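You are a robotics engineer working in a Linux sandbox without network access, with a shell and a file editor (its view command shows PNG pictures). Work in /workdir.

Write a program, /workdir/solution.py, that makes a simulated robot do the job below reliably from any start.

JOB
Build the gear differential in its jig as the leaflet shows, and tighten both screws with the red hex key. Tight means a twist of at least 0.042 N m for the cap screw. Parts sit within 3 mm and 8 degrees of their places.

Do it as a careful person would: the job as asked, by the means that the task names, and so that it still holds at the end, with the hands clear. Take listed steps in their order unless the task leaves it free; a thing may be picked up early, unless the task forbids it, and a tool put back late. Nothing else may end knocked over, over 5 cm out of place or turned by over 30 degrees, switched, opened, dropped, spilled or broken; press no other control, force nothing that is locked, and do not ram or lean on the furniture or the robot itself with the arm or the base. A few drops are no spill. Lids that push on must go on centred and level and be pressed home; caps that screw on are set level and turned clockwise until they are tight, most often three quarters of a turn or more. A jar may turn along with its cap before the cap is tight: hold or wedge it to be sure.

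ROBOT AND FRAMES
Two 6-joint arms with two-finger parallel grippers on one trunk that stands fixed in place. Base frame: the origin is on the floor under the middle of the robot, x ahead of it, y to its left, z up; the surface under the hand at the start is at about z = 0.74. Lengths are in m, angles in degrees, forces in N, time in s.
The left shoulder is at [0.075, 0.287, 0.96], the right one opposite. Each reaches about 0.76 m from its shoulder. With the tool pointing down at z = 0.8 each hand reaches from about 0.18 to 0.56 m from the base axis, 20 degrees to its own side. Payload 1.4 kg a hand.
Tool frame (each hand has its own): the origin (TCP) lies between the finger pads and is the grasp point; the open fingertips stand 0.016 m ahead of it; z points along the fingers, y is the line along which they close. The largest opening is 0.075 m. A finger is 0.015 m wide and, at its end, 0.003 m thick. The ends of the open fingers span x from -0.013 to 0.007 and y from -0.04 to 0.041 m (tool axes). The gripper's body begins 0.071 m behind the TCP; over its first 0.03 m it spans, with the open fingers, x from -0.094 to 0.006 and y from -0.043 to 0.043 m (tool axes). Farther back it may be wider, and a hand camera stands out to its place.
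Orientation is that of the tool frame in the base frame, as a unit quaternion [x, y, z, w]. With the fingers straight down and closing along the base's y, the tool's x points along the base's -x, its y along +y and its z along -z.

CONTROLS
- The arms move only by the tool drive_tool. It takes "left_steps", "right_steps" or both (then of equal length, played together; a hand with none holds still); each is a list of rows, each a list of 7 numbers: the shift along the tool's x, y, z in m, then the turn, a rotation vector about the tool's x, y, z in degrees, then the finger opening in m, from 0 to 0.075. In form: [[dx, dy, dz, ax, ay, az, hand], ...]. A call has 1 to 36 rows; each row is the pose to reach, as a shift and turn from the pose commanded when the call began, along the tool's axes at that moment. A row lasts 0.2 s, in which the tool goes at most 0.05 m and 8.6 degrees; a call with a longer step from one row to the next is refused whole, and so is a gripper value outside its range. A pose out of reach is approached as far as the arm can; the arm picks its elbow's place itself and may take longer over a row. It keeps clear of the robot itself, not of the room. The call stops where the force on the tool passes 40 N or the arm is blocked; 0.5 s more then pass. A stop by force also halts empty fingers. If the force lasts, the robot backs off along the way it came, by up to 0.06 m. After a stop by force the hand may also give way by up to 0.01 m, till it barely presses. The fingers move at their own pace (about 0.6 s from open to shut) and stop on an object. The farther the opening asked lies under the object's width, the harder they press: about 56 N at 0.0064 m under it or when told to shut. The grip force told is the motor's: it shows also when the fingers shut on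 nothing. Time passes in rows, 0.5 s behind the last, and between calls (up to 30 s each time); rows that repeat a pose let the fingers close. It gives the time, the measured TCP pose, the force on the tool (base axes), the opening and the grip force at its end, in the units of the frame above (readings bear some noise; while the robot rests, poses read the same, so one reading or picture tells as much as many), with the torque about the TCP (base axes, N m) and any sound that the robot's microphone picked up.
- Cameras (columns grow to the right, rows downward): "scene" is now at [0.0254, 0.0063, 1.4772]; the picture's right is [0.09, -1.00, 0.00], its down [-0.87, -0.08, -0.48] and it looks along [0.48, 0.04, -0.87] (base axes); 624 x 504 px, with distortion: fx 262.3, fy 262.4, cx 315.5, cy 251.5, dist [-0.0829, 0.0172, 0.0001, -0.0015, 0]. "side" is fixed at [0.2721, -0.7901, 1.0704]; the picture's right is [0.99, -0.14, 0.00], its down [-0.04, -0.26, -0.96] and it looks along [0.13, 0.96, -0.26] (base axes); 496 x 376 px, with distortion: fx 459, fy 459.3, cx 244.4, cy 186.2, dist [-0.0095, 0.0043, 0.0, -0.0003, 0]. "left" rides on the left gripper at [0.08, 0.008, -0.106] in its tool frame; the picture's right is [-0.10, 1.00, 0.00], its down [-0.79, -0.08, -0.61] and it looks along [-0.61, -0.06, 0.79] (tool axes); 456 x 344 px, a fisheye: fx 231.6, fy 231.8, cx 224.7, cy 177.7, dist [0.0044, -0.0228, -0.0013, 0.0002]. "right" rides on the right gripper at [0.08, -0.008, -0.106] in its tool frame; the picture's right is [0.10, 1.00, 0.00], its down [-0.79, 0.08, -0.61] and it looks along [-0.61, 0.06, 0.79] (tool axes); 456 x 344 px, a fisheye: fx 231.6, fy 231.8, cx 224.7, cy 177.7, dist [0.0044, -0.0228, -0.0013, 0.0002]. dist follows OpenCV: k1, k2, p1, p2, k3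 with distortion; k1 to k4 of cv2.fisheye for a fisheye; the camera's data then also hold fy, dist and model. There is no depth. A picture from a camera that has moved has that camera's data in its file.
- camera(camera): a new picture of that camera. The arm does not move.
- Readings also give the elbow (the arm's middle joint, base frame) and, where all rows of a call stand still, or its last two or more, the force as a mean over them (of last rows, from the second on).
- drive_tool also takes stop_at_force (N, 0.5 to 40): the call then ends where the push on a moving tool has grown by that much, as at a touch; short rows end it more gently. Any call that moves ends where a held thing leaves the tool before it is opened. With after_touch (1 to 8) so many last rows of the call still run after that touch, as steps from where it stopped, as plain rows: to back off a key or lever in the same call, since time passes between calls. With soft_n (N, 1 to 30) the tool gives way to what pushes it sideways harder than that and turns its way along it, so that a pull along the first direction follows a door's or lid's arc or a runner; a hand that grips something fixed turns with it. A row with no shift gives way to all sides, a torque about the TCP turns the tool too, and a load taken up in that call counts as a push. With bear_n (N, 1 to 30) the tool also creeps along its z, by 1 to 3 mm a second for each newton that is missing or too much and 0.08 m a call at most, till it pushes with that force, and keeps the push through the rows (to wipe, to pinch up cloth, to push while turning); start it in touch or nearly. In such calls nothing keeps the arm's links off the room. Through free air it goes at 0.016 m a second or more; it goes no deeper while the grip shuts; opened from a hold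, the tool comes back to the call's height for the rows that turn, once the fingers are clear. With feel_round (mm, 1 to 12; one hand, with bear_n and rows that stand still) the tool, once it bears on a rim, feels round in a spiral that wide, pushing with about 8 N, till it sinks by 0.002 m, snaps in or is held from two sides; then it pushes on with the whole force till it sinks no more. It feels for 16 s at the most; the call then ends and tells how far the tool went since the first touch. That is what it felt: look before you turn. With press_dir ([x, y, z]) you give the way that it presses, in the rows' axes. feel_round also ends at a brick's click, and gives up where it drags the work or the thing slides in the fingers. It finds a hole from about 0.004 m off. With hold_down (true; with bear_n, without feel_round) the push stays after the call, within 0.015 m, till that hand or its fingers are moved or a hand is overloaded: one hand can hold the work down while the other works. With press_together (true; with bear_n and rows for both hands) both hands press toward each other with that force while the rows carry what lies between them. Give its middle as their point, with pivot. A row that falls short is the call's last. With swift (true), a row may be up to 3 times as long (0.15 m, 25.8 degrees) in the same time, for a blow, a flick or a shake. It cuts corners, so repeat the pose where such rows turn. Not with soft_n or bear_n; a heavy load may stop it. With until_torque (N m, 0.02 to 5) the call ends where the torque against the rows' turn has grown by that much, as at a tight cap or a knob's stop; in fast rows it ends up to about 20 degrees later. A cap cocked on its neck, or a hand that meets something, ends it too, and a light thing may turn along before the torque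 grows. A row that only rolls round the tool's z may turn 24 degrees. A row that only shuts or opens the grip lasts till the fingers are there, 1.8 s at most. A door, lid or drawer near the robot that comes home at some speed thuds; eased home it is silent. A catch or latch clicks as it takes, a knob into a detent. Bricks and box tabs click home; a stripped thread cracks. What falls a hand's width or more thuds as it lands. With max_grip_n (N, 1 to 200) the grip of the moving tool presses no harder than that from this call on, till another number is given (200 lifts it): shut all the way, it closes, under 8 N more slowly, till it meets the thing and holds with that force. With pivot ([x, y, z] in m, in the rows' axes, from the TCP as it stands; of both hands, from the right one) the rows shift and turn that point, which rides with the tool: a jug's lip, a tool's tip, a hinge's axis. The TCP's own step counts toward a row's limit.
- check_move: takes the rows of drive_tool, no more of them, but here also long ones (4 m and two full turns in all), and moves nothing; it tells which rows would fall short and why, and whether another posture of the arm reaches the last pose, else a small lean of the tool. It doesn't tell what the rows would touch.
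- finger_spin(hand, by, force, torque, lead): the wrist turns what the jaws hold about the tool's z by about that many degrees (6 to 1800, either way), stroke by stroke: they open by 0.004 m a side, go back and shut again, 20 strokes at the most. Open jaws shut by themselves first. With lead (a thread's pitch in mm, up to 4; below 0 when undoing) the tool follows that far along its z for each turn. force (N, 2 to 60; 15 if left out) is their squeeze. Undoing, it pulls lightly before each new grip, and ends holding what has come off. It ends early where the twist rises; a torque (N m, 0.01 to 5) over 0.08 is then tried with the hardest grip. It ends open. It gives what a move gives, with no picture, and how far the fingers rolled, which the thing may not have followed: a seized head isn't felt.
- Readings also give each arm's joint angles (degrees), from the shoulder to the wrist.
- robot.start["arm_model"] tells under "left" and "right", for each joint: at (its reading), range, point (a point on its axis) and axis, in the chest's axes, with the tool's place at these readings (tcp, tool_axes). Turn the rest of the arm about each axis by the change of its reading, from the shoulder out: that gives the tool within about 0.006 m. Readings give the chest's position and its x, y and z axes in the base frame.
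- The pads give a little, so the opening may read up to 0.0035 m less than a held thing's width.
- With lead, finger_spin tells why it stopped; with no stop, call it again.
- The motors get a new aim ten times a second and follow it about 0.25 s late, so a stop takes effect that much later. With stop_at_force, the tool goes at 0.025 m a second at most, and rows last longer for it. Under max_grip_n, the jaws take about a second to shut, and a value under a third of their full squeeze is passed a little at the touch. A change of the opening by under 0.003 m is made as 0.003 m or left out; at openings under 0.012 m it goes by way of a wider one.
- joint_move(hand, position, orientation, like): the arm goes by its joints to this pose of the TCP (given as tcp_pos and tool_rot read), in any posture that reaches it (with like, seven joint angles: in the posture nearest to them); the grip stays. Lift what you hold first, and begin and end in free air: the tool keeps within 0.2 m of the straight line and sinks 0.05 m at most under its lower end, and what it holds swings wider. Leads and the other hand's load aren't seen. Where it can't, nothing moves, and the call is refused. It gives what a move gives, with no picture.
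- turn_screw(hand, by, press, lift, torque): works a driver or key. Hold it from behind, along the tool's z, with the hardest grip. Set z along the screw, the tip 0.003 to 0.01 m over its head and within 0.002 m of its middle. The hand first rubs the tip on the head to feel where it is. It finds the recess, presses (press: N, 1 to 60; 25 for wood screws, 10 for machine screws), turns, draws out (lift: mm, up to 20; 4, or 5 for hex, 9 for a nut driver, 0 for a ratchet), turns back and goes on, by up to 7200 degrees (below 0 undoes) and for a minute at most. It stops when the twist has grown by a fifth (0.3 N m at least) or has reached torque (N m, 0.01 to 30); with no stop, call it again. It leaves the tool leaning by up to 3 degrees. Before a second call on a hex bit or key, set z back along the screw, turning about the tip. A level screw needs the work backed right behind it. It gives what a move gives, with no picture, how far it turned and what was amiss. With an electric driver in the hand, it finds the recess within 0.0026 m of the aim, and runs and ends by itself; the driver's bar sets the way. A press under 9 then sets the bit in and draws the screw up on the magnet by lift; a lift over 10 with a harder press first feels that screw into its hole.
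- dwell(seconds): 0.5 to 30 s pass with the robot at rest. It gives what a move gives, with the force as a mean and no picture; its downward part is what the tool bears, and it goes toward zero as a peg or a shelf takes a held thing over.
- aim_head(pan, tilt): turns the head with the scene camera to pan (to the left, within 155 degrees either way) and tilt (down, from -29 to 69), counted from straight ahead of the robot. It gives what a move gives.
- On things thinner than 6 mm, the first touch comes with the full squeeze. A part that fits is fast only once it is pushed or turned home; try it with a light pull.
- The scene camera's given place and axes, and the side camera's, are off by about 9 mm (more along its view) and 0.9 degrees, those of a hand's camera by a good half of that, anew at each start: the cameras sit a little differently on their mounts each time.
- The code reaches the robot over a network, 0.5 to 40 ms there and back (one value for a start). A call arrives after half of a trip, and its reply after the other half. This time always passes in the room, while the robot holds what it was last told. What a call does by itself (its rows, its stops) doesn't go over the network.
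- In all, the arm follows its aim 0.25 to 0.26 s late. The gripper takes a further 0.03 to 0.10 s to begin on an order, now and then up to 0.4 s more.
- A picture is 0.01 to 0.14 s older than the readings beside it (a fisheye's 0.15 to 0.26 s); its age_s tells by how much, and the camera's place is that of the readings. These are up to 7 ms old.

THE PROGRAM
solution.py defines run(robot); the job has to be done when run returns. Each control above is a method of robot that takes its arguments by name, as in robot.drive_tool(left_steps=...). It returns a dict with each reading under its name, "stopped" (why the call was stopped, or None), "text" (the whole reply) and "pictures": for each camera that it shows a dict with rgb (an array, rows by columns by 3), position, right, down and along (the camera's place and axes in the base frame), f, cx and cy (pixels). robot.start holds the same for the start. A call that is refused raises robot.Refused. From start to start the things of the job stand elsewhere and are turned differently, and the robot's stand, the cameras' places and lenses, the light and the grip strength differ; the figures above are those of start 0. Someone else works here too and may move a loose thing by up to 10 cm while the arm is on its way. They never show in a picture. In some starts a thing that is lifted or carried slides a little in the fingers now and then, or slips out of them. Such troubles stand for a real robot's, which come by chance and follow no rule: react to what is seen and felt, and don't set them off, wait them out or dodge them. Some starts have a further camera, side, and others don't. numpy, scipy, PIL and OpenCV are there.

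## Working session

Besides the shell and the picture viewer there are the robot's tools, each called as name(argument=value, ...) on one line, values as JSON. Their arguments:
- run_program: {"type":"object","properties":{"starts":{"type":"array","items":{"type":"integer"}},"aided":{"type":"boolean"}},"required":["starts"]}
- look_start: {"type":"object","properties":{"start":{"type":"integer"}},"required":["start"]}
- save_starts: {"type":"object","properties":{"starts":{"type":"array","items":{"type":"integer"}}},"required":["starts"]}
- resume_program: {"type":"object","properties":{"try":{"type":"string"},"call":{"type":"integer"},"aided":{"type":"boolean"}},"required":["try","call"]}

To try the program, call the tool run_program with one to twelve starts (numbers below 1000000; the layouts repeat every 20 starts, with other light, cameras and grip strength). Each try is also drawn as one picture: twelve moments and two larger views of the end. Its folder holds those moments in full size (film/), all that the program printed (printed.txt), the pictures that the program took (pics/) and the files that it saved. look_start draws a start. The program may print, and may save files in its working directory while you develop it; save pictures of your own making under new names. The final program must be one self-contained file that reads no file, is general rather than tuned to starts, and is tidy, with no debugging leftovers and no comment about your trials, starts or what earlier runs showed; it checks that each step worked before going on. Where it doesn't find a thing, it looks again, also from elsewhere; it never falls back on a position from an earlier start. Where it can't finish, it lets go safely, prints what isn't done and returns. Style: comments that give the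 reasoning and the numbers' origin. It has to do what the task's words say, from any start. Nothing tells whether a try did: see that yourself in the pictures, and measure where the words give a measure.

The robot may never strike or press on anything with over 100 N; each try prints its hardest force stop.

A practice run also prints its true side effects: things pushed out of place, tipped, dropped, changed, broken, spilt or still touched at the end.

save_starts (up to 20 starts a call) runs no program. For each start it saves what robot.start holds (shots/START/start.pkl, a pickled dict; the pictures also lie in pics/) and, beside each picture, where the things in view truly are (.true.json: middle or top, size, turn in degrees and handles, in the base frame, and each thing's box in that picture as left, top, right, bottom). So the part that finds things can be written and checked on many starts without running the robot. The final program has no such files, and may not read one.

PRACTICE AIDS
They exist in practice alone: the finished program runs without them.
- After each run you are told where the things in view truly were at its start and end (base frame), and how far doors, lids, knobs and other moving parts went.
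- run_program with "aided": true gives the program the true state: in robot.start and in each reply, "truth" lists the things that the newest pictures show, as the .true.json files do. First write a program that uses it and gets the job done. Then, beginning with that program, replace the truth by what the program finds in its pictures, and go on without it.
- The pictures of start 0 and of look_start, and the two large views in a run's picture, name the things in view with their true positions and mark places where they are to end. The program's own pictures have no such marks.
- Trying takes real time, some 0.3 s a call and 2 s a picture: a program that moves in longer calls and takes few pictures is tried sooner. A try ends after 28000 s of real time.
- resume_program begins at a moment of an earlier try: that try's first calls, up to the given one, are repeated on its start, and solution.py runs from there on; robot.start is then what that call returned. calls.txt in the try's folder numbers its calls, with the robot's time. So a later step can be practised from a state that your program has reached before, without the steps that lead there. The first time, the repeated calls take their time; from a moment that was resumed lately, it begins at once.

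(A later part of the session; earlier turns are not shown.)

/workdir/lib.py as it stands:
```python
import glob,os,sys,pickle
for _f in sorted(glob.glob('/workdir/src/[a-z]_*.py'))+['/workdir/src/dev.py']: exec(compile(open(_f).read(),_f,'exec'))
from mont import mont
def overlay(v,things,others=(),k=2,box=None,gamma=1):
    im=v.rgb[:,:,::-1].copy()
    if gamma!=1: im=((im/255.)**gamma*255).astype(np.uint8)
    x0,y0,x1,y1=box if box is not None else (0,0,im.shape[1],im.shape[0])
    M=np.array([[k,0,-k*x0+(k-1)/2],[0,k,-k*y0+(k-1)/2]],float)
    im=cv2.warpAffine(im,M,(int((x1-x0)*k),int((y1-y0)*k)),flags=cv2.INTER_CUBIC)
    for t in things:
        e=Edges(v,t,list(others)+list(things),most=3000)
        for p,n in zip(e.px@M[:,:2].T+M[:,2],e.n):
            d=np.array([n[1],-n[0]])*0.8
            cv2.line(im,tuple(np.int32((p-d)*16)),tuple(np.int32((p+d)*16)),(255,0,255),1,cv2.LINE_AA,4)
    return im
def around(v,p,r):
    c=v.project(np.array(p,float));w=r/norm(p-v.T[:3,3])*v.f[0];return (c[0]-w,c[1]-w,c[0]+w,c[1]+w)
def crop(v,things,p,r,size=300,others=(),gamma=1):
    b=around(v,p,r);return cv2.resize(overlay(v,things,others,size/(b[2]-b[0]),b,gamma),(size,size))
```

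```bash
cd /workdir; cat src/f_motion.py src/g_cell.py
```

```text
# ---------------------------------------------------------------------------- moving

class Trouble(Exception):
    """A step did not work out."""


class TooNear(Trouble):
    """The robot would not go that near its own body."""


class Spoilt(Trouble):
    """What was built has come apart, so trying the step again is of no use."""


def between(A, B, f):
    return nudge(A, gap(B, A) * f)


def lifted(T, by):
    """T moved by a vector, or straight up by a number."""
    return frame(T[:3, 3] + (by * Z if np.isscalar(by) else by), T[:3, :3])


def turned(T, point, angle):
    """T turned about the vertical through a point."""
    return frame(point, rz(angle)) @ frame(-point) @ T


def heading(T):
    return math.atan2(T[1, 0], T[0, 0])


class Hand(Arm):
    """Drives one arm against its friction.

    A joint stays put until its command is about BAND ahead, then follows that far behind. So the command leads
    each joint by its band while it is to move, and returns to the joint afterwards.
    """

    BAND = np.array([0.3, 1.9, 0.85, 1.1, 0.9, 0.7]) * RAD
    STIFFNESS = np.array([80, 80, 80, 10, 10, 10])  # N m per radian, from pressing on the table
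    SCATTER = np.array([0.06, 0.25, 0.4, 0.15, 0.1, 0.1]) * RAD  # of a small step, as the joint breaks free

    def __init__(self, robot, name):
        super().__init__(robot.start, name)
        self.robot, self.world = robot, None
        # How it holds a part, whether that needs a second look, and its last picture of that part.
        self.hold, self.unsure, self.seen = None, False, None
        self.aim, self.exact, self.jaws = self.chain.fk(self.q), False, min(self.opening, 0.075)
        # Friction differs from arm to arm, so these are learnt as it moves, for either way round: the lead
        # while gliding, and the lead that breaks a joint free in a short or a long kick.
        self.band = np.array([self.BAND * 0.85] * 2)
        self.stiction = np.array([[self.BAND * 1.35] * 2, [self.BAND * [1.5, 0.9, 1, 1, 1, 1]] * 2])

    def call(self, control, **arguments):
        try:
            reply = getattr(self.robot, control)(**arguments)
        except self.robot.Refused as refusal:
            raise Trouble(str(refusal))
        self.world.read(reply)
        return reply

    def resync(self):
        """Makes the commanded pose known again, after a stop or a control that chose its own way. Free air only."""
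        for rise in (0, 0.004, 0.01):
            T = lifted(self.chain.fk(self.q), rise)
            try:
                self.call("joint_move", hand=self.name, position=T[:3, 3].tolist(), like=self.chain.reading(self.q),
                          orientation=Rotation.from_matrix(T[:3, :3]).as_quat().tolist())
                self.aim, self.exact = T, True
                return
            except Trouble:
                continue

    def play(self, commands):
        """Runs rows through these commanded joints. Returns the last reply."""
        poses = [self.aim]
        for q in commands:
            T, last = self.chain.fk(np.clip(q, self.chain.lo + 0.003, self.chain.hi - 0.003)), poses[-1]
            step = gap(T, last)
            n = math.ceil(max(norm(step[:3]) / 0.048, norm(step[3:]) / (8.3 * RAD), 1e-9))
            poses += [between(last, T, (i + 1) / n) for i in range(n)]
        for first in range(0, len(poses) - 1, 36):
            part = [inv(poses[first]) @ T for T in poses[first + 1:first + 37]]
            rows = [[*D[:3, 3], *(rotvec(D) / RAD), self.jaws] for D in part]
            reply = self.call("drive_tool", **{self.name + "_steps": np.array(rows).tolist()})
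            if reply["stopped"] or "out of reach" in reply["text"]:
                self.aim, self.exact = self.chain.fk(self.q), False
                kind = TooNear if "robot's body" in reply["text"] else Trouble
                raise kind(reply["stopped"] or f"the {self.name} arm fell short")
        self.aim = poses[-1]
        return reply

    def lead(self, q, force, tip):
        """How far the command must lie beyond the joints q to exert `force` at the point `tip` of the tool."""
        T, pts, axes = self.chain.links(q)
        return np.cross(axes, apply(T, tip) - pts) @ force / self.STIFFNESS

    def follow(self, poses):
        """The joints for a row of true poses."""
        path = [self.joints_for(T, 1.5 * RAD) for T in poses]
        if any(q is None for q in path):
            raise Trouble(f"the {self.name} arm can't reach there")

    def line(self, goal):
        """True poses along the straight line from here to `goal`."""
        start = self.tool()
        step = gap(goal, start)
        n = math.ceil(max(norm(step[:3]) / 0.008, norm(step[3:]) / (4 * RAD), 1e-9))
        return [between(start, goal, (i + 1) / n) for i in range(n)]

    def paced(self, path, pace):
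        """The joint path from the present pose, cut into rows of `pace` metres that start and end gently."""
        path = np.array([self.q] + list(path))
        poses = [self.chain.fk(q) for q in path]
        steps = np.array([gap(b, a) for a, b in zip(poses, poses[1:])])
        # A nearly stretched arm begins to swing if its elbow is hurried, so the elbow's way counts for more there.
        elbow = 0.2 * np.abs(np.diff(path[:, 2])) / np.sin((path[1:, 2] - self.chain.crank).clip(0.1, math.pi / 2))
        length = np.max([norm(steps[:, :3], axis=1), 0.3 * norm(steps[:, 3:], axis=1), elbow], 0)
        length = np.r_[0, np.cumsum(length + 1e-9)]
        n = math.ceil(length[-1] / pace)
        speed = np.minimum(1, np.minimum(np.arange(1, n + 3), np.arange(n + 2, 0, -1)) / 2.5) if n > 1 else np.ones(1)
        marks = np.r_[0, np.cumsum(speed)] / speed.sum() * length[-1]
        return np.array([np.interp(marks, length, column) for column in path.T]).T

    def led(self, path):
        """The commands that take the joints along a path (after its first point) in spite of their friction."""
        way = np.clip(np.diff(path, axis=0) / (0.04 * RAD), -1, 1)
        return path[1:] + way * np.where(way > 0, self.band[1], self.band[0])

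    def glide(self, path, pace=0.03, free=True):
        """Follows a joint path and comes to rest, so that a picture taken next is a still one."""
        path = self.paced(path, pace)
        commands = list(self.led(path))
        reply = self.play(commands + commands[-1:] * 2 + [path[-1]])
        if self.exact and free:
            last = path[-1] - path[max(0, len(path) - 5)]
            which = (last > 0).astype(int), range(6)
            clear = (np.abs(last) > 0.5 * RAD) & (last * (path[-1] - path[-2]) > 0.03 * RAD * np.abs(last))
            self.band[which] += 0.5 * np.clip((path[-1] - self.q) * np.sign(last), -0.8 * RAD, 0.8 * RAD) * clear
            self.band = np.clip(self.band, 0.3 * self.BAND, 1.8 * self.BAND)
        if (np.abs(self.q - path[-1]) > self.BAND + 1.2 * RAD).any():
            print("glide off", self.name, (self.q - path[-1]) / RAD, reply["stopped"], reply["text"][:200].split("left_tcp")[0])  #dev
        return reply

    def slide(self, goal, pace=0.02, free=True):
        return self.glide(self.follow(self.line(goal)), pace, free)

    def withdraw(self, goal):
        """Slides toward `goal` as far as the arm can."""
        poses = list(itertools.takewhile(lambda T: self.joints_for(T, 1.5 * RAD) is not None, self.line(goal)))
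        if poses:
            self.glide(self.follow(poses), 0.01, False)

    def inch(self, step):
        """Turns joints by small amounts, each with a short kick that barely breaks it free."""
        before, long = self.q, (np.abs(step) > 0.7 * RAD) | (np.arange(6) == 0)
        which, gain = (long.astype(int), (step > 0).astype(int), range(6)), np.where(long, 1.0, 0.5)
        kick, rows = np.sign(step) * self.stiction[which] + step / gain, np.where(long, 3, 1)
        self.play([before + np.where(rows > i, kick, step) for i in range(rows[step != 0].max() + 2)])
        short = np.abs(step) - np.sign(step) * (self.q - before)
        self.stiction[which] += 0.5 * np.clip(short / gain, -0.4 * RAD, 0.4 * RAD)
        self.stiction = np.clip(self.stiction, 0.5 * self.BAND, 2.4 * self.BAND)

    def settle(self, goal, point, allow, tries=8):
        """Brings the tool to the true pose `goal` within `allow` (shift at `point`, turn; base axes).

        Each round uses only the joints whose gain outweighs their scatter. Returns whether it got there.
        """
        for _ in range(tries):
            T = self.tool()
            tip = apply(inv(goal), point)
            error = np.r_[point - apply(T, tip), gap(goal, T)[3:]] / allow
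            if np.abs(error).max() < 1 or _ == tries - 1: print("  settle", _, (error * allow * SC).round(2))  #dev
            if np.abs(error).max() < 1:
                return True
            J = self.chain.jacobian(self.q)
            J[:3] += np.cross(J[3:].T, apply(T, tip) - T[:3, 3]).T
            J, best = J / allow[:, None], (3 * norm(error) ** 2, None)
            for choice in range(1, 64):
                used = np.array([choice >> j & 1 for j in range(6)], bool)
                step = np.zeros(6)
                step[used] = np.linalg.solve(J[:, used].T @ J[:, used] + np.eye(used.sum()) * (0.2 / RAD) ** 2, J[:, used].T @ error)
                cost = 3 * norm(error - J @ step) ** 2 + ((J * self.SCATTER)[:, used] ** 2).sum()
                if cost < best[0]:
                    best = cost, step
            if best[0] > 2.7 * norm(error) ** 2:
                print("  settle gives up", _, (error * allow * SC).round(2))  #dev
                break
            self.inch(best[1])
        return False

    def downward(self, point):
        """How a point that rides on the tool moves as the shoulder joint alone turns by a radian."""
        _, pts, axes = self.chain.links(self.q)
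        return np.cross(axes[1], point - pts[1])

    def touch_down(self, point, depth, force, wait=0):
        """Lowers a point on the tool by `depth` and bears on with `force`, for `wait` more rows.

        Joints that start together break free at different moments, which sends the tool a millimetre astray.
        The shoulder alone keeps to its arc.
        """
        q, tip = self.q, apply(inv(self.tool()), point)
        step = np.eye(6)[1] * (self.band[1, 1] - depth / self.downward(point)[2])
        self.play([q + step + self.lead(q, -push * Z, tip) for push in [force / 3] + [force] * (1 + wait)])

    def stir(self, point, push, force):
        """Bears down on a point of the tool with `force`, while a sideways `push` goes round and round it."""
        q, tip = self.q, apply(inv(self.tool()), point)
        pushes = [push * rz(a * RAD) @ X for a in range(0, 541, 45)] + [0, 0]
        self.play([q + self.lead(q, side - force * Z, tip) for side in pushes])

    def press_round(self, T, point, start, end, force):
        """Turns the tool round the vertical through a point on it, bearing down there.

        The angles count from the pose T. Whatever the tool is now off that way is made up for as it goes.
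        """
        share = np.linspace(0, 1, 2 + int(abs(end - start) / (6.7 * RAD)))
        path, tip = self.follow(turned(T, point, start + (end - start) * f) for f in share), apply(inv(T), point)
        path += np.outer(1 - share, self.q - path[0])
        commands = [command + self.lead(q, -force * Z, tip) for q, command in zip(path[1:], self.led(path))]
        self.play(commands + commands[-1:])

    def grip(self, opening, force=200, wait=5):
        self.jaws = opening
        return self.call("drive_tool", **{self.name + "_steps": [[0, 0, 0, 0, 0, 0, opening]] * wait}, max_grip_n=force)


# ---------------------------------------------------------------------------- the work place

KIND = {"jig": "jig", "gear board": "gear board", "flange board": "flange board", "case": "case", "lower sun": "sun",
        "cross": "cross", "upper sun": "sun", "gasket": "gasket", "ring": "ring", "first screw": "screw",
        "second screw": "screw", "key": "key", "bearing": "bearing", "cup": "cup"}
MARKS = ("jig", "gear board", "flange board")
SCREWS = ("first screw", "second screw")
FIRM = 0.42  # share of its edges that a thing must show for a picture to be steadied by it
LIMB = 0.045  # half the thickness of an arm's links
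# The robot won't be sent within x = 0.167, z = 0.86 of its own stand; commands lead the tool by another 12 mm.
STAND = np.array([0.178, 0.875])


def pointing(p, roll=0.0, pitch=0.0, side=0.0):
    """A tool frame at p with the fingers down, rolled about the vertical, then leaned (degrees)."""
    return frame(p, rz(roll * RAD) @ rx(side * RAD) @ ry((180 - pitch) * RAD))


def bearing(origin, point):
    """The direction of one point from another, in degrees."""
    return math.atan2(*(point - origin)[1::-1]) / RAD


def apart(a, b, far=0.04):
    """The gap between two things; gaps over `far` are given as `far`."""
    if norm(a.centre() - b.centre()) > a.shape.radius + b.shape.radius + far:
        return far
    for one, other in ((a, b), (b, a)):
        pts = apply(inv(other.T) @ one.T, one.shape.skin)
        pts = pts[((pts > other.shape.lo - far) & (pts < other.shape.hi + far)).all(1)]
        if len(pts):
            far = min(far, other.shape.distance(pts).min())
    return far


def mean(scores):
    return sum(scores.values()) / max(1, len(scores))


def lowest(thing):
    return (thing.shape.skin @ thing.T[2, :3]).min() + thing.T[2, 3]


class Cell:
    """Both hands in their surroundings: looking, and getting about without touching anything."""

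    def __init__(self, robot):
        self.robot, self.rng, self.walls = robot, np.random.default_rng(0), []
        self.left, self.right = self.hands = Hand(robot, "left"), Hand(robot, "right")
        self.world = self.left.world = self.right.world = World(self.hands, KIND)
        self.things = self.world.things
        self.stand = STAND.copy()
        self.firm = list(MARKS)  # things whose places can be trusted to steady a picture

    def other(self, hand):
        return self.left if hand is self.right else self.right

    def picture(self, hand):
        view = View(self.robot.camera(camera=hand.name)["pictures"][hand.name])
        view.T = hand.tool() @ hand.eye()
        # The gripper's rails hide all below a third of a focal length; the lens's circle ends at 0.98.
        y, x = np.indices(view.free.shape)
        view.free[(y > view.c[1] + 0.3 * view.f[1]) | (np.hypot(x - view.c[0], y - view.c[1]) > 0.96 * view.f[0])] = 0
        view.balance()
        return view

    def steady(self, hand, view, firm):
        """Finds a picture's camera by firm things. Returns the share of its edges that each visible one shows."""
        view.T, scores = hand.tool() @ hand.eye(), {}
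        if self.world.orient(hand, view, firm):
            for thing in firm:
                self.world.last = None  #dev
                scores[thing.name] = self.world.measure(hand, view, thing, FIRM)
                view.last[thing.name] = self.world.last  #dev
        return {name: score for name, score in scores.items() if score is not None}

    def look(self, hand, *wanted):
        """Takes a picture, finds its camera by the firm things, then measures the wanted ones. Returns the view."""
        view, world = self.picture(hand), self.world
        eye = world.slot[hand.name].start + 12
        if world.P.diagonal()[eye:eye + 3].max() > (0.6 * MM) ** 2 and not world.held(hand):
            world.measure(hand, view, hand.body()[0], 0.4)
        away = {self.things[name]: norm(self.things[name].centre() - view.T[:3, 3]) for name in self.firm}
        firm = [t for t in away if t not in wanted and (t.name in MARKS or away[t] < 0.26)]
        firm.sort(key=lambda t: away[t] / math.sqrt(t.shape.radius))
        view.last = {}  #dev
        before, scores = world.state(), self.steady(hand, view, firm)
        # A poor match may mean that the arm is farther off than was thought, so it gets a wider search.
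        if mean(scores) < 0.55:
            first = world.state()
            world.restore(before)
            world.shake(hand)
            wider = self.steady(hand, view, firm)
            print("   relocate", scores and round(mean(scores), 2), round(mean(wider), 2))  #dev
            if mean(wider) > max(FIRM, mean(scores) + 0.1):
                scores = wider
            else:
                world.restore(first)
        view.scores, view.steady = scores, max(scores.values(), default=0) >= FIRM
        # The boards lie loose, so one that fails to match where the jig does may have been pushed.
        for board in (t for t in firm if scores.get(t.name, 1) < 0.25 and t.name in MARKS and scores.get("jig", 0) > 0.55):
            before = world.state()
            world.loosen(board, spread([10, 10, 0], [0, 0, 5]))
            if (world.measure(hand, view, board, 0.6) or 0) < 0.6:
                world.restore(before)
            else: print("   BOARD MOVED", board.name, world.last[0] * SC)  #dev
        for thing in wanted:
            world.last = None  #dev
            scores[thing.name] = world.measure(hand, view, thing, 0.28 if view.steady else 0.5)
            view.last[thing.name] = world.last  #dev
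        view.T, view.own, view.cache = hand.tool() @ hand.eye(), world.scene(hand)[len(self.things):], {}
        dev_look(self, hand, view, wanted)  #dev
        return view

    def limbs(self, hand, q):
        pts = hand.chain.links(q + hand.bend(q, hand.fix))[1]
        pts[0] = pts[0] - 0.16 * Z  # the shoulder stands on a post
        return np.concatenate([np.linspace(pts[i], pts[i + 1], n) for i, n in ((0, 4), (1, 6), (2, 6), (3, 2))])

    def room(self, hand, q, fingers=None, load=None, skip=(), far=0.04):
        """The least gap between the arm at the joints q, with `load` (a thing and its grip), and all else."""
        T, other = hand.tool(q), self.other(hand)
        own = hand.body(T, fingers) + ([load[0].at(T @ load[1])] if load else [])
        rest = [t for t in self.things.values() if t.name not in skip and t.name != own[-1].name] + self.walls
        if "flange board" in self.things and "key" not in self.things:
            rest.append(Thing("key", KEY_ROOM, self.things["flange board"].T))
        limbs = self.limbs(hand, q)
        far = min([far] + [lowest(t) - TABLE for t in own] + [t.distance(limbs).min() - LIMB for t in self.walls]
                  + [(t.distance(limbs[:7]) - 0.012 * (np.arange(7) < 4)).min() - LIMB for t in own])
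        if T[0, 3] < 0.4:
            out = min((apply(t.T, t.shape.skin)[:, ::2] - self.stand).max(1).min() for t in hand.body(hand.chain.fk(q), fingers))
            far = far if out > 0 else min(far, out)
        if other.name not in skip:
            theirs, body = self.limbs(other, other.q), other.body()
            # The robot refuses to come near itself, so the arms keep a further 15 mm apart.
            far = min([far + 0.015, norm(limbs[:, None] - theirs, axis=2).min() - 2 * LIMB]
                      + [t.distance(limbs).min() - LIMB for t in body] + [t.distance(theirs).min() - LIMB for t in own]
                      + [apart(a, b, far + 0.015) for a in own for b in body]) - 0.015
        for a in own:
            for b in rest:
                far = apart(a, b, far)
        return far

    def load(self, hand):
        thing = self.world.held(hand)
        return thing and (thing, self.world.grips[thing.name][1])

    def raised(self, hand, q, height):
        """Joints for the pose at q lifted by `height`, drawn in toward the shoulder as far as the reach needs."""
        T = hand.tool(q)
        inward = unit((hand.chain.base - T[:3, 3]) * [1, 1, 0])
        tries = (hand.joints_for(lifted(T, height * (Z + k * inward)), 1.5 * RAD) for k in (0, 0.25, 0.5, 1))
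        return next((found for found in tries if found is not None), None)

    def route(self, hand, goal):
        """A joint path to the joints `goal` that keeps 25 mm from everything, or as much as its ends allow; or None.

        It also keeps 60 mm over the table, above any part that is not where it was last seen.
        """
        load = self.load(hand)
        fingers = None if load else finger_shape(max(hand.opening, hand.jaws))
        ends = [min(0.025, self.room(hand, q, fingers, load)) for q in (hand.q, goal)]
        places = [hand.tool(q)[:3, 3] for q in (hand.q, goal)]
        ceiling = TABLE + 0.06 + max(0.016, places[0][2] - lowest(load[0]) if load else 0)

        def spare(corners, least):
            worst, path = 1.0, []
            for a, b in zip(corners, corners[1:]):
                path += list(np.linspace(a, b, 2 + int(np.abs(b - a) @ [1, 1, 1, 0.6, 0.6, 0.4] / (3 * RAD)))[1:])
            for i in self.rng.permutation(len(path)):
                p = hand.tool(path[i])[:3, 3]
                need = min([0.025] + [end - 0.003 + 0.25 * norm(p - place) for end, place in zip(ends, places)])
                height = min([ceiling] + [place[2] - 0.003 + 0.5 * norm((p - place)[:2]) for place in places])
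                worst = min(worst, self.room(hand, path[i], fingers, load, far=0.026) - need, (p[2] - height) / 3)
                if worst < least:
                    break
            return worst, path

        best = -1.0, None
        heights = [(0, 0), (0.04, 0), (0, 0.04), (0.04, 0.04), (0.08, 0.04), (0.04, 0.08), (0.09, 0.09), (0.14, 0.14)]
        for i, (up, down) in enumerate(heights + list(self.rng.uniform(0, 0.14, (40, 2)))):
            corners = [hand.q, self.raised(hand, hand.q, up), self.raised(hand, goal, down), goal]
            if i >= len(heights):
                corners.insert(2, hand.joints_for(pointing(self.rng.uniform([0.2, -0.15, 0.92], [0.42, 0.15, 1.05])
                                                           + hand.chain.base[1] * Y, self.rng.uniform(-60, 60))))
            best = max(best, spare([q for q in corners if q is not None], best[0]), key=lambda found: found[0])
            if best[0] >= 0:
                break
        if best[0] < 0: print("route", hand.name, i, round(best[0] * 1e3, 1), np.round(ends, 3))  #dev
        return best[1] if best[0] > -0.012 else None

    def travel(self, hand, goal, must=True):
        """Takes the hand through free air to the true pose `goal`. Returns whether there was a way."""
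        if not hand.exact:
            hand.resync()
        path = self.route(hand, hand.follow([goal])[0])
        if path:
            hand.glide(path, 0.03 if self.world.held(hand) else 0.04)
        elif must:
            raise Trouble(f"the {hand.name} arm has no free way")
        return bool(path)

    def park(self, hand):
        place = pointing([0.25, math.copysign(0.42, hand.chain.base[1]), 0.98])
        if norm(hand.tool()[:3, 3] - place[:3, 3]) > 0.04:
            self.travel(hand, place)

    def behold(self, hand, point, course, slope, distance, *wanted, across=0.0):
        """Looks at `point` from about that distance, along a ray of about that course and slope from the vertical.

        The point comes to lie 22 degrees above the picture's middle, clear of the fingers; `across` is the tangent
        of an angle by which it, and the ray, go to the side. Returns the view in a list, which is empty if there is
        no such view or its camera's place stays unknown.
        """
        eye = hand.eye()
        ray = eye[:3, :3] @ unit([across, -0.4, 1])
        changes = itertools.product(range(-120, 121, 20), range(-30, 31, 10), (0, 0.025, 0.05, 0.09), (0, -20, 20))
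        blocks = [t for t in [*self.things.values(), *self.other(hand).body()] if t.distance(point) > 0.025]
        refusals = 0
        for turn, lean, farther, side in sorted(changes, key=lambda c: norm(np.array(c) / [40, 15, 0.03, 15])):
            T = pointing(point, course + turn, slope + lean - 15, side) @ frame(-eye[:3, 3] - ray * (distance + farther))
            q, camera = hand.joints_for(T, 6 * RAD), apply(T, eye[:3, 3])
            if (q is not None and refusals < 3 and q[3] > 0
                    and self.room(hand, q, SHAPES["open"], self.load(hand), far=0.025) >= 0.025
                    and trace(blocks, camera, unit(point - camera)[None])[0][0] > distance + farther - 0.03):
                hand.jaws = hand.jaws if self.world.held(hand) else 0.075
                self.dbg = turn, lean, farther, side, (q / RAD).round()  #dev
                if not self.travel(hand, T, False):
                    refusals += 1
                    continue
                view = self.look(hand, *wanted)
                return [view] if view.steady else []
        return []
```

```bash
cd /workdir; cat src/dev.py; cat exp40.py; grep -n "observed\|hover\|crept\|trying\|MARK" runs/038_start122/out.txt | grep -v " feel" | tail -70 | cut -c1-230
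```

```text
import pickle as _pk, time as _tm, os as _os, io as _io
np.set_printoptions(precision=3,suppress=True,linewidth=170)
SC=np.array([1e3,1e3,1e3,57.3,57.3,57.3])
_out=None
def print(*a,**k):
    global _out
    import builtins,sys
    if __name__=='lib' or __name__=='__main__' and 'robot_link' not in sys.argv[0]: return builtins.print(*a,**k)
    if _out is None: _out=open('out.txt','w')
    builtins.print(*a,file=_out,flush=True)
class Rec:
    """dev only: logs calls"""
    def __init__(s,robot):
        s.r=robot;s.start=robot.start;s.Refused=robot.Refused;s.f=open('log.pkl','wb');s.n=0;s.tag=None;s.truth={};s.t=0
        s.put('start',{},robot.start)
    def put(s,name,k,r):
        r=dict(r);s.t=r.get('t',s.t)
        if r.get('truth'):
            s.last_truth=r['truth']
            for n in {t['name'] for t in r['truth']}:
                new=[t for t in r['truth'] if t['name']==n]
                old=[o for o in s.truth.get(n,[]) if all(norm(np.array(o['centre'])-t['centre'])>.006 for t in new)]
                s.truth[n]=(new+old)[:2 if n in('sun gear','cap screw') else 1]
        if r.get('pictures'): r['pictures']={c:{**p,'rgb':cv2.imencode('.png',p['rgb'])[1]} for c,p in r['pictures'].items() if c=='scene' or name=='start'}
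        _pk.dump((name,k,r,s.tag),s.f);s.f.flush()
    def __getattr__(s,name):
        def f(**k):
            try: r=getattr(s.r,name)(**k)
            except s.Refused as e:
                print('REFUSED',name,e);raise
            s.n+=1;s.put(name,k,r)
            if name in('finger_spin','turn_screw') or r.get('stopped') or 'bear_n' in k or 'sound' in r.get('text','') or 'out of reach' in r.get('text',''):
                print('  [%d %s] %s | %s'%(s.n,name,(r.get('stopped') or '')[:110],' ; '.join(l for l in r['text'].split('\n') if not l.startswith(('left_','right_','chest','head pan','stopped','t:','truth')))[:200]))
            return r
        return f
def load_log(d):
    L=[];f=open(d+'/log.pkl','rb')
    while True:
        try: e=_pk.load(f)
        except EOFError: break
        for p in (e[2].get('pictures') or {}).values(): p['rgb']=cv2.imdecode(p['rgb'],1)
        L.append(e)
    return L
def rpose(r,h): return frame(r[h+'_tcp_pos'],Rotation.from_quat(r[h+'_tool_rot']).as_matrix())
def down(p,yaw=0,pitch=0,side=0): return frame(p,rz(yaw*RAD)@rx(side*RAD)@ry((180-pitch)*RAD))
class _P(_pk.Pickler):
    def persistent_id(s,o):
        if isinstance(o,type) and globals().get(o.__name__) is o and o.__module__ not in('builtins',) and not o.__module__.startswith(('scipy','numpy')): return 'c:'+o.__name__
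        if isinstance(o,Rec): return 'robot'
        if isinstance(o,Shape):
            for k,v in SHAPES.items():
                if v is o: return 's:'+k
    def reducer_override(s,o):
        if type(o).__name__ in globals() and globals()[type(o).__name__] is type(o) and hasattr(o,'__dict__') and not type(o).__module__.startswith(('scipy','numpy')):
            d=dict(o.__dict__)
            if 'cache' in d: d['cache']={}
            return (_blank_proxy,(type(o),),d)
        return NotImplemented
import copyreg as _cr
_blank_proxy=object.__new__
def dev_dump(o,f): _P(open(f,'wb')).dump(o)
def dev_load(f,robot=None):
    class U(_pk.Unpickler):
        def persistent_load(s,p): return robot if p=='robot' else SHAPES[p[2:]] if p[0]=='s' else globals()[p[2:]]
    return U(open(f,'rb')).load()
_t0=_tm.time()
def dev_mark(cell,name):
    cell.ncalls=cell.robot.n;cell.seen_truth=cell.robot.truth
    dev_dump(cell,'cp_%s.pkl'%name.replace(' ','_'))
    import resource
    print('=== CHECKPOINT',name,'call',cell.robot.n,'t',cell.robot.t,'real %.0f cpu %.0f MB %d'%(_tm.time()-_t0,_tm.process_time(),resource.getrusage(0).ru_maxrss/1024))
def dev_resume(robot,run,name):
    c=dev_load('/workdir/runs/%s/cp_%s.pkl'%(run,name.replace(' ','_')),robot);robot.n=c.ncalls;robot.truth=c.seen_truth
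    return c
def dev_look(cell,hand,view,wanted):
    n=cell.robot.n;o=[]
    for k,v in view.scores.items():
        if v is None: continue
        f=view.last[k] or (np.zeros(6),0,0);o.append('%s %.2f'%(k,v)+(' %s v%.1f m%.0f'%((f[0]*SC).round(1),f[1],f[2]) if any(t.name==k for t in wanted) or f[2]>25 else ''))
    print(' look',n,hand.name,'|'.join(o),'' if view.steady else 'UNSTEADY')
    _os.makedirs('v',exist_ok=True);held=cell.world.held(hand)
    dev_dump((view,[t.at(t.T.copy()) for t in cell.things.values()],[t.name for t in wanted]+([held.name] if held else []),hand.tool()),'v/%04d.pkl'%n)
TRUE_NAME={'key':'red hex key','case':'differential case','gasket':'gasket','bearing':'hub bearing','ring':'ring gear','cross':'planet cross','sun':'sun gear','cup':'drive cup','screw':'cap screw'}
def dev_off(cell):
    j=cell.robot.truth.get('differential jig');J=cell.things['jig'].T
    if not j: return np.eye(4)
    return frame([*j[0]['centre'][:2],TABLE],rz((j[0]['yaw']+90)*RAD))@inv(J)
def dev_thing(cell,name,tag):
    t=cell.things[name];T=dev_off(cell)@t.T;c=apply(T,t.shape.mid);ts=cell.robot.truth.get(TRUE_NAME[KIND[name]],[])
    o='  THING %s %s %s tilt %.0f yaw %.0f'%(name,tag,(c*1e3).round(1),math.acos(np.clip(T[2,2],-1,1))/RAD,math.atan2(T[1,0],T[0,0])/RAD)
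    if ts:
        u=min(ts,key=lambda u:norm(u['centre']-c));d=(u['centre']-c)*1e3
        o+=' | truth %s tilt %d yaw %d'%(d.round(1),u['tilt'],u['yaw'])+' BAD'*int(norm(d)>3.5 or abs(u['tilt']-math.acos(np.clip(T[2,2],-1,1))/RAD)>6)
    print(o)
def dev_plan(thing,found):
    cost,hand,hold,grip,opening,place=found
    print("plan",thing.name,hand.name,round(cost,2),(hand.joints_for(thing.T@grip,0)/RAD).round(0),(hand.joints_for(place@grip,0)/RAD).round(0),round(opening,3),"bend %.0f %.0f"%tuple((hand.joints_for(T@grip,0)[2]-hand.chain.crank)/RAD for T in (thing.T,place)),"lean %.0f"%(math.acos(min(1,abs(grip[2,2])))/RAD),(apply(inv(grip),hold.point)*1e3).round(1),'to',(place[:3,3]*1e3).round(),'tilt %.0f'%hold.tilt(place))
def dev_screw(cell,name):
    p=cell.head(name);o=[t for t in getattr(cell.robot,'last_truth',[]) if t['name']=='red hex key' or t['name']=='cap screw' and norm(np.array(t['centre'][:2])-apply(dev_off(cell),p)[:2])<.01]
    if o: print('    truth',[(t['name'][:3],t['centre'][2],t['yaw'],t['tilt']) for t in o])
ATTEMPTS=4
DROP={}
def _drop(self,name):
    thing=self.things.get(name)
    if name in self.world.grips and DROP.pop(name,0):
        hand=self.world.grips[name][0];T=hand.tool();spot=self.free_spots(name)[1 if name=='key' else 0]
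        goal=turned(T,T[:3,3],(bearing(hand.chain.base,spot)-bearing(hand.chain.base,T[:3,3]))*RAD)
        goal=lifted(goal,np.r_[(spot-T[:3,3])[:2],TABLE+.03-lowest(thing)])
        self.travel(hand,goal);print('DEV DROP',name,spot);hand.grip(.035);hand.withdraw(backed(hand.tool(),.04));hand.grip(0);self.watch(hand)
def _steps(self):
    names=['case','gasket','ring','first screw']
    return [(n,self.put_in,n) for n in names]+[('first screw tight',self.tighten,'first screw'),('key drop',lambda:_drop(self,'key')),('key back',self.return_key)]
Builder.steps=_steps
_take=Builder.take
def _take2(self,thing,plan):
    _take(self,thing,plan)
    if thing.name!='key': _drop(self,thing.name)
Builder.take=_take2
_run=run
def run(robot):
    import traceback,re
    m=re.search(r'start(\d+)',_os.getcwd());n=int(m[1])%20 if m else -1
    if n<0: n=int(round(robot.start['left_tcp_pos'][0]*1e4))%11
    print('layout',n,_os.getcwd())
    if n in(0,2): DROP['first screw']=1
    if n in(3,5): DROP['key']=1
    try: _run(Rec(robot))
    except Exception: print(traceback.format_exc());raise
_put=Rec.put
def _put2(s,name,k,r):
    _put(s,name,k,r)
    if s.t>1350: print('DEV ABORT');raise SystemError('too long')
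Rec.put=_put2
174:stopped in row 8 (left hand): the held thing left the tool; the commanded pose is now the measured one; trying again
214:   hover 0 [ 1.  -1.  17.  -0.4 -0.6  0.1]
250:   hover 0 [ 0.7  0.5  9.1 -0.  -0.2 -0.3]
286:   hover 0 [ 0.5  0.4 34.7  0.1  0.1 -0. ]
293:   hover 0 [ 0.6  0.4  6.4 -0.1 -0.   0.2]
328:the first screw has slipped out; trying again
370:   observed [ 0.9 -0.9  1.2  0.7 -0.8 -0. ] at point [ 0.9 -0.9  1.2]
374:   hover 0 [ 0.5  0.7 12.1  0.7 -0.5  3.8]
410:   observed [ 1.2  0.   0.9  0.3 -1.1  0.2] at point [ 0.6 -0.2  0.8]
414:   observed [-0.4  0.   0.1  0.   0.2 -1.2] at point [-0.2 -0.   0. ]
489:   crept 2.85 [ 0.2  2.3 -2. ] 869
495:   observed [-0.2 -0.8  0.3 -0.2 -0.2  0.1] at point [-0.3 -0.7  0.3]
499:   observed [-0.5  0.3 -0.2  0.1  0.3 -0.4] at point [-0.4  0.2 -0.2]
610:   crept 1.47 [-0.3  1.2 -2.7] 857
616:   observed [-0.9 -1.4  0.6 -0.8  0.6  0.1] at point [-0.7 -1.   0.6]
620:   observed [-0.2  0.  -0.2 -0.   0.1 -0.4] at point [-0.2  0.  -0.2]
636:   crept 0.95 [-0.7  1.7 -1.2] 853
641:   observed [ 0.9 -3.3 -3.4 -1.9 -0.7  0.5] at point [ 0.9 -3.3 -3.4]
645:   hover 0 [ 1.3 -0.4 36.6  0.6 -0.8 -0.7]
652:   observed [ 1.3 -5.6  0.7 -3.7 -0.9  0.6] at point [ 1.3 -5.5  0.7]
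656:   hover 1 [ 1.3 -0.4 37.9 -0.4 -0.2 -2.4]
663:   hover 2 [ 1.8  0.3 38.1 -1.1  0.4 -2.4]
670:   hover 3 [ 0.4 -0.7 38.7 -0.3  0.4 -2.8]
677:   hover 4 [ 1.4  0.6 38.7 -0.6  0.2 -2.1]
684:   hover 5 [ 1.2 -0.6 38.2 -0.7  0.4 -3.4]
691:   hover 6 [ 0.5 -0.  37.4  0.   0.7 -4.1]
698:   hover 7 [ 2.  -0.5 37.7  0.1  0.4 -2. ]
705:   observed [ 0.5 -0.4  0.5  0.  -0.4  0.3] at point [ 0.5 -0.4  0.5]
709:   hover 8 [ 2.1  0.8 38.6 -0.8 -0.2 -0.5]
716:   hover 9 [ 0.4 -1.6 38.7 -0.9  0.1 -0. ]
723:   hover 10 [ 0.5  1.  37.3 -0.1  0.6 -4.2]
730:   hover 11 [ 1.8 -1.5 37.3 -0.1  0.5 -3.8]
754:    self.hover(hand, goal(height), foot, allow, GAP)
756:  File "solution.py", line 2318, in hover
```

```bash
cd /workdir; cat src/c_models.py; cat show.py
```

```text
def plate():
    return [box("black", 0, 7.8, 179, 179), box("white", 7.8, 7.85, 179, 179)]


def tube(x, y, top, outer, inner=0):
    at = spot(x, y)
    return [Cone("grey", 7.8, top, outer, at=at)] + [Cone("black", 9, top, inner, at=at, cut=True)] * (inner > 0)


def bolt_circle(paint, z0, z1, r, angles, cut=True):
    return [Cone(paint, z0, z1, r, at=spot(PITCH / MM, 0, 0, a), cut=cut) for a in angles]


def planet(turn):
    at = frame(R=rz(turn * RAD) @ ry(90 * RAD))
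    return [Cone("steel", 5, 24.5, 2, at=at), Cone("gold", 7.8, 13.9, 3.2, 7.2, at=at)]


# The kit's dimensions in mm, measured in close pictures. Each part's z is its axis, upward as it is built in;
# the jig and the boards have the base's axes when they stand square to the robot.
PITCH = 22.4 * MM  # radius of the circle of screw holes and dowels
KEY_TUBE = (55, -48)
SHAPES = {
    "jig": Shape([box("blue", 0, 15.2, 83, 118.8), box("grey", 15.2, 42.8, 42.9, 50.6),
                  box("shade", 15.2, 42.8, 20.2, 28.3, cut=True)], 2.5),
    "gear board": Shape(plate() + [box("grey", 7.8, 22.9, 31.3, 39.4, at=spot(-42.1, -42.1)),
                                   box("shade", 7.9, 22.9, 20.4, 28.6, at=spot(-42.1, -42.1), cut=True)]
                        + tube(-55.2, 55, 38.6, 8.4, 4.5) + tube(42, -38, 19.4, 5.5) + tube(0, 25, 13, 3.6), 3),
    "flange board": Shape(plate() + tube(*KEY_TUBE, 43.4, 7.9, 2.2) + tube(-8.1, -22, 22.6, 4.75, 2.4)
                          + tube(-8.1, -66, 22.6, 4.75, 2.4)
                          + [Cone("dark", 7.8, 16.5, 21.4, at=spot(-45, 45)), Cone("grey", 16.5, 19.3, 15.6, at=spot(-45, 45)),
                             Cone("dark", 7.8, 16, 13.4, at=spot(-58, -25)), Cone("shade", 16, 19.1, 8.6, at=spot(-58, -25))], 3),
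    "case": Shape([box("orange", 0, 14.5, 27.6, 19.6), Cone("orange", 14.5, 38.3, 27),
                   Cone("rust", 19.5, 38.3, 17.5, cut=True), Cone("hole", 0, 19.5, 4.4, cut=True)]
                  + [box("rust", 29.5, 38.3, 50.8, 5.2, at=spot(0, 0, 0, a), cut=True) for a in (45, 135)]
                  + bolt_circle("hole", 28, 38.3, 2.4, (0, 180)) + bolt_circle("steel", 38.3, 44, 1.75, (90, 270), False), 1.5),
    "sun": Shape([Cone("steel", 0, 1, 3, 4), Cone("steel", 1, 29.8, 4), Cone("grey", 29.8, 34.1, 14),
                  Cone("grey", 34.1, 38, 14, 7.2)], 1.2),
    "cross": Shape([box("dark", -3.6, 3.6, 10, 10)] + sum((planet(a) for a in (0, 90, 180, 270)), []), 1.2),
    "gasket": Shape([Cone("green", 0, 1.5, 27.1), Cone("green", 0, 1.5, 17.3, cut=True)]
                    + bolt_circle("hole", 0, 1.5, 2.1, (0, 90, 180, 270)), 1.5),
    "ring": Shape([Cone("dark", 0, 7.2, 28.8), Cone("dark", 7.2, 9.9, 17, 12), Cone("grey", 9.9, 21, 9.7),
                   Cone("black", 0, 21, 4.4, cut=True)] + bolt_circle("black", 0, 7.2, 2.1, (0, 90, 180, 270)), 1.5),
    "bearing": Shape([Cone("steel", 0, 8, 15.9), Cone("cyan", 7.9, 8.02, 14.9), Cone("steel", 7.9, 8.04, 11.7),
                      Cone("shade", 0, 8.04, 10.5, cut=True)], 1.2),
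    "cup": Shape([Cone("brass", 0, 22, 8), Cone("hole", 0, 22, 4.3, cut=True), box("hole", 13, 22, 17, 4.8, cut=True)], 1),
    "screw": Shape([Cone("black", 0, 14, 1.7), Cone("dark", 14, 18, 3.1)], 0.8, 70),
    "key": Shape([Cone("steel", 0, 65, 1.75), Cone("red", 65, 78.4, 5.8), box("red", 78.4, 94, 54.5, 13.2)], 1.5),
}
# The key is the one part that stands high, so its room is kept clear until it has been found.
KEY_ROOM = Shape([Cone("red", 8, 104, 30, at=spot(*KEY_TUBE))], 6)
# A finger's cross-sections from its tip back: tool z, back edge (x), inner and outer face (y from the gap).
FINGER = ((16, -6, 0, 2.7), (-10.3, -29.2, 0.8, 7.6), (-48.3, -62.8, 3.6, 23), (-54, -76, 3.8, 26.6))
FINGER_FRONT = 5.9


def finger_shape(opening, wider=None):
    """Both fingers at an opening, or all that they sweep from there to a wider one."""
    a, b = opening / MM / 2, (wider or opening) / MM / 2
    cuts = [[[(x, s * y, z) for x, y in ((FINGER_FRONT, a + inner), (FINGER_FRONT, b + outer), (back, b + outer), (back, a + inner))]
             for z, back, inner, outer in FINGER] for s in (1, -1)]
    return Shape([Block("finger", c[i] + c[i + 1]) for c in cuts for i in range(3)], 1.5)


# The rest of the hand, a little oversize: slide rails, wrist motors, and the camera on its stalk.
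PALM = Shape([box("finger", -101, -54, 102, 128, at=spot(-44, 0)), Cone("finger", -205, -101, 40, at=spot(-44, 0)),
              box("finger", -140, -112, 110, 30, at=spot(30, 0))], 6)
LENS = Shape([box("finger", -34, 3, 50, 50)], 6)
SHAPES["open"] = finger_shape(0.075)
"""show.py run ids|all|a-b [-r radius_mm (0: whole picture)] [-n no overlay] [-s size] [-c cols] [-t thing]"""
from lib import *
import argparse
a=argparse.ArgumentParser();a.add_argument('run');a.add_argument('ids',nargs='*');a.add_argument('-r',type=float,default=45);a.add_argument('-n',action='store_true')
a.add_argument('-s',type=int,default=320);a.add_argument('-c',type=int,default=4);a.add_argument('-t');a.add_argument('-o',default='view/a.png');a.add_argument('-b',action='store_true');a.add_argument('-g',type=float,default=0.8);a.add_argument('-z',type=float,default=0);a=a.parse_args()
d=glob.glob('runs/%s*'%a.run)[0];have=sorted(int(os.path.basename(f)[:4]) for f in glob.glob(d+'/v/*.pkl'))
ids=[]
for s in a.ids or ['0-99999']:
    lo,hi=(s.split('-')*2)[:2];ids+=[i for i in have if int(lo)<=i<=int(hi)]
ims=[]
for i in ids:
    v,th,wanted,tool=dev_load(d+'/v/%04d.pkl'%i);T={t.name:t for t in th}
    for plain in([True,False] if a.b else [a.n]):
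        draw=[] if plain else th+v.own[:1]+[t for t in v.own if 'fingers' in t.name]
        if a.r==0: im=overlay(v,draw,k=a.s/320,box=(0,0,456,270),gamma=a.g)
        else:
            n=a.t or (wanted[0] if wanted else 'jig');im=crop(v,draw,(T[n].centre() if n in T else T['jig'].centre())+a.z*1e-3*Z,a.r*1e-3,a.s,gamma=a.g)
        cv2.putText(im,str(i),(3,14),0,0.5,(0,0,255),1);ims.append(im)
mont(ims,a.o,1,a.c);print(ids)
```

```bash
cd /workdir; sed -n 625,735p runs/038_start122/out.txt | cut -c1-200
```

```text
 feel  314  317 top -5.5 shift [-0.5  0.   0. ] hover [0.3 0.7 2.6] read [-0.8  0.2 -3.2] off [-0.2  0.5 -2.3] drift [-0.3  0.1  0. ]
     284 [ 2.1 -0.9 -0.1] lag 1.01 ex 0.75 in [-1.6 -2.4  2.8] [ 0.09 -0.01  0.1 ]
     272 [ 2.1 -0.8 -0. ] lag 1.34 ex 1.07 in [-1.7 -3.3  3.4] [ 0.04 -0.04  0.22]
     260 [ 2.5 -0.6  0. ] lag 1.65 ex 1.44 in [-1.3 -2.2  2.7] [ 0.08 -0.1   0.26]
     248 [ 2.9 -0.7  0. ] lag 1.93 ex 1.72 in [-2.5 -2.6  4.5] [-0.08 -0.17  0.32]
   misses 0 run 0.97
    truth [('cap', 0.81, 119.0, 0), ('red', 0.864, 89.0, 0)]
   inspect 0: 0.69 [ 0.3 -0.9 -0.3 -2.3 -0.4 -1.6] off [-1.2  0.4 -1.1]
=== CHECKPOINT first screw tight call 636 t 1132.0 real 2352 cpu 172 MB 315
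=== CHECKPOINT key drop call 636 t 1132.0 real 2352 cpu 172 MB 315
 look 639 right flange board 0.94 
   crept 0.95 [-0.7  1.7 -1.2] 853
 look 641 right flange board 0.94 
 look 642 right flange board 0.94 
 look 644 left ring 0.39|jig 0.73|flange board 0.95|case 0.18|key 0.81 [ 0.4 -2.2 -3.8 -1.9 -1.   0.7] v2.8 m6 
 look 645 right flange board 0.94 
   observed [ 0.9 -3.3 -3.4 -1.9 -0.7  0.5] at point [ 0.9 -3.3 -3.4]
  settle gives up 2 [-0.05  0.07  1.52 -0.55  0.88  0.32]
 look 649 right flange board 0.94 
  settle gives up 1 [-0.01  0.18  1.44 -0.56  0.82  0.72]
   hover 0 [ 1.3 -0.4 36.6  0.6 -0.8 -0.7]
 touch [-0.3 -0.6 33.9  0.6 -0.3 -0.8]
 down [ 0.   0.6 33.8  0.5 -0.2 -0.1] [ 0.2 -0.4  5.4]
 look 654 right flange board 0.94 
 look 655 right flange board 0.94 
 look 657 left jig 0.59|ring 0.51|flange board 0.95|case 0.40|key 0.79 [ 0.7 -3.   0.5 -3.7 -1.   0.8] v2.9 m5 
 look 658 right flange board 0.94 
   observed [ 1.3 -5.6  0.7 -3.7 -0.9  0.6] at point [ 1.3 -5.5  0.7]
  settle 6 [ 0.06 -0.03  0.08  0.43  0.16  2.83]
 look 666 right flange board 0.93 
  settle 1 [0.05 0.22 0.14 0.43 0.25 2.44]
   hover 1 [ 1.3 -0.4 37.9 -0.4 -0.2 -2.4]
 touch [-0.8 -0.7 34.  -0.3  0.4 -2.5]
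 down [ 0.1 -0.3 34.2 -0.1 -0.3  0.1] [-1.9 -0.7  3.2]
 look 671 right flange board 0.94 
  settle gives up 2 [-0.1  -0.22 -0.06  1.09 -0.31  2.27]
 look 674 right flange board 0.94 
  settle gives up 3 [ 0.1  -0.13 -0.14  1.13 -0.4   2.42]
   hover 2 [ 1.8  0.3 38.1 -1.1  0.4 -2.4]
 touch [-0.3  0.3 34.3 -1.1  1.1 -2.4]
 down [ 0.8  1.6 34.3  0.7  0.  -0.1] [ 0.3 -1.7  6.5]
 look 681 right flange board 0.94 
  settle 2 [-0.25 -0.17 -0.88  0.09 -0.29  2.73]
 look 684 right flange board 0.94 
  settle 3 [ 0.3   0.2  -0.69  0.31 -0.37  2.76]
   hover 3 [ 0.4 -0.7 38.7 -0.3  0.4 -2.8]
 touch [-1.9 -0.6 34.3 -0.3  1.1 -2.7]
 down [-0.8  0.3 34.4  0.4  0.1 -0. ] [ 1.6 -0.9  5.5]
 look 691 right flange board 0.94 
  settle 7 [ 0.01 -0.53 -1.05  0.29  0.02  0.97]
 look 700 right flange board 0.94 
  settle 3 [-0.08 -0.09 -0.66  0.57 -0.24  2.14]
   hover 4 [ 1.4  0.6 38.7 -0.6  0.2 -2.1]
 touch [-0.9  1.1 33.7 -0.5  1.  -2.1]
 down [ 0.   2.2 34.   0.6  0.1  0.1] [ 1.4 -0.1  6.7]
 look 707 right flange board 0.94 
  settle 6 [ 0.18 -0.14 -0.44  0.68 -0.06  1.81]
 look 714 right flange board 0.93 
  settle 7 [ 0.03 -0.59 -0.25  0.68 -0.34  3.38]
   hover 5 [ 1.2 -0.6 38.2 -0.7  0.4 -3.4]
 touch [-1.2 -0.4 34.1 -0.7  1.1 -3.3]
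 down [ 0.1  0.3 34.2  0.3 -0.  -0.1] [ 1.6 -1.   4.9]
 look 726 right flange board 0.94 
  settle gives up 2 [-0.05 -0.16  0.57 -0.02 -0.52  3.48]
 look 729 right flange board 0.93 
  settle gives up 2 [ 0.25  0.17  0.64 -0.04 -0.7   4.06]
   hover 6 [ 0.5 -0.  37.4  0.   0.7 -4.1]
 touch [-1.1 -0.3 34.2  0.   1.2 -4.1]
 down [-0.1  1.  34.4  0.2 -0.1  0.2] [ 0.7 -0.8  5.2]
 look 735 right flange board 0.94 
  settle 2 [-0.02  0.21  0.3  -0.05 -0.42  2.01]
 look 738 right flange board 0.94 
  settle 0 [-0.06 -0.04  0.31 -0.07 -0.42  2.  ]
   hover 7 [ 2.  -0.5 37.7  0.1  0.4 -2. ]
 touch [ 0.1 -0.4 34.   0.1  1.  -2. ]
 down [ 1.   0.3 34.4  0.1 -0.3  0.1] [-0.6  0.9  4.1]
 look 742 right flange board 0.94 
 look 743 right flange board 0.93 
 look 745 left jig 0.56|ring 0.51|flange board 0.95|case 0.57|key 0.74 [ 0.1 -0.4  0.6  0.1 -0.5  0.4] v2.8 m1 
 look 746 right flange board 0.94 
   observed [ 0.5 -0.4  0.5  0.  -0.4  0.3] at point [ 0.5 -0.4  0.5]
  settle 3 [-0.01 -0.16 -0.75  0.82  0.21  0.4 ]
 look 751 right flange board 0.95 
  settle 2 [ 0.04  0.15 -0.57  0.79  0.18  0.47]
   hover 8 [ 2.1  0.8 38.6 -0.8 -0.2 -0.5]
 touch [-0.   1.1 34.5 -0.7  0.5 -0.4]
 down [ 0.6  1.4 34.8  0.3  0.1  0.1] [ 0.8 -0.6  5. ]
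 look 757 right flange board 0.94 
  settle 2 [ 0.18 -0.03 -0.68  0.84 -0.08 -0.01]
 look 760 right flange board 0.93 
  settle 0 [ 0.19  0.22 -0.68  0.86 -0.1   0.  ]
   hover 9 [ 0.4 -1.6 38.7 -0.9  0.1 -0. ]
 touch [-1.7 -1.4 34.7 -0.8  0.8  0. ]
 down [-1.  -0.4 34.8  0.7  0.   0.2] [ 0.6 -1.9  5.3]
 look 764 right flange board 0.94 
  settle 2 [ 0.19  0.24  0.66  0.11 -0.33  2.8 ]
 look 767 right flange board 0.93 
  settle gives up 1 [ 0.25  0.08  0.66  0.07 -0.63  4.24]
   hover 10 [ 0.5  1.  37.3 -0.1  0.6 -4.2]
 touch [-0.6  0.9 34.7 -0.   1.  -4.4]
 down [ 0.4  1.6 34.7  0.2 -0.2  0.1] [ 1.  -1.1  5.6]
 look 772 right flange board 0.94 
  settle gives up 6 [ 0.2   0.08  0.65  0.09 -0.38  3.46]
 look 779 right flange board 0.93 
  settle gives up 1 [ 0.14  0.06  0.74  0.07 -0.46  3.84]
   hover 11 [ 1.8 -1.5 37.3 -0.1  0.5 -3.8]
 touch [ 0.5 -1.5 34.4 -0.   0.9 -3.9]
 down [ 1.2 -0.5 34.7  0.2 -0.1  0.1] [ 0.7 -1.8  4.9]
 look 784 right flange board 0.93 
DEV ABORT
Traceback (most recent call last):
```

```bash
cd /workdir; python3 show.py 038_start122 644 657 745 -t key -r 70 -s 480 -c 3 -b
```

```text
[644, 657, 745]
```

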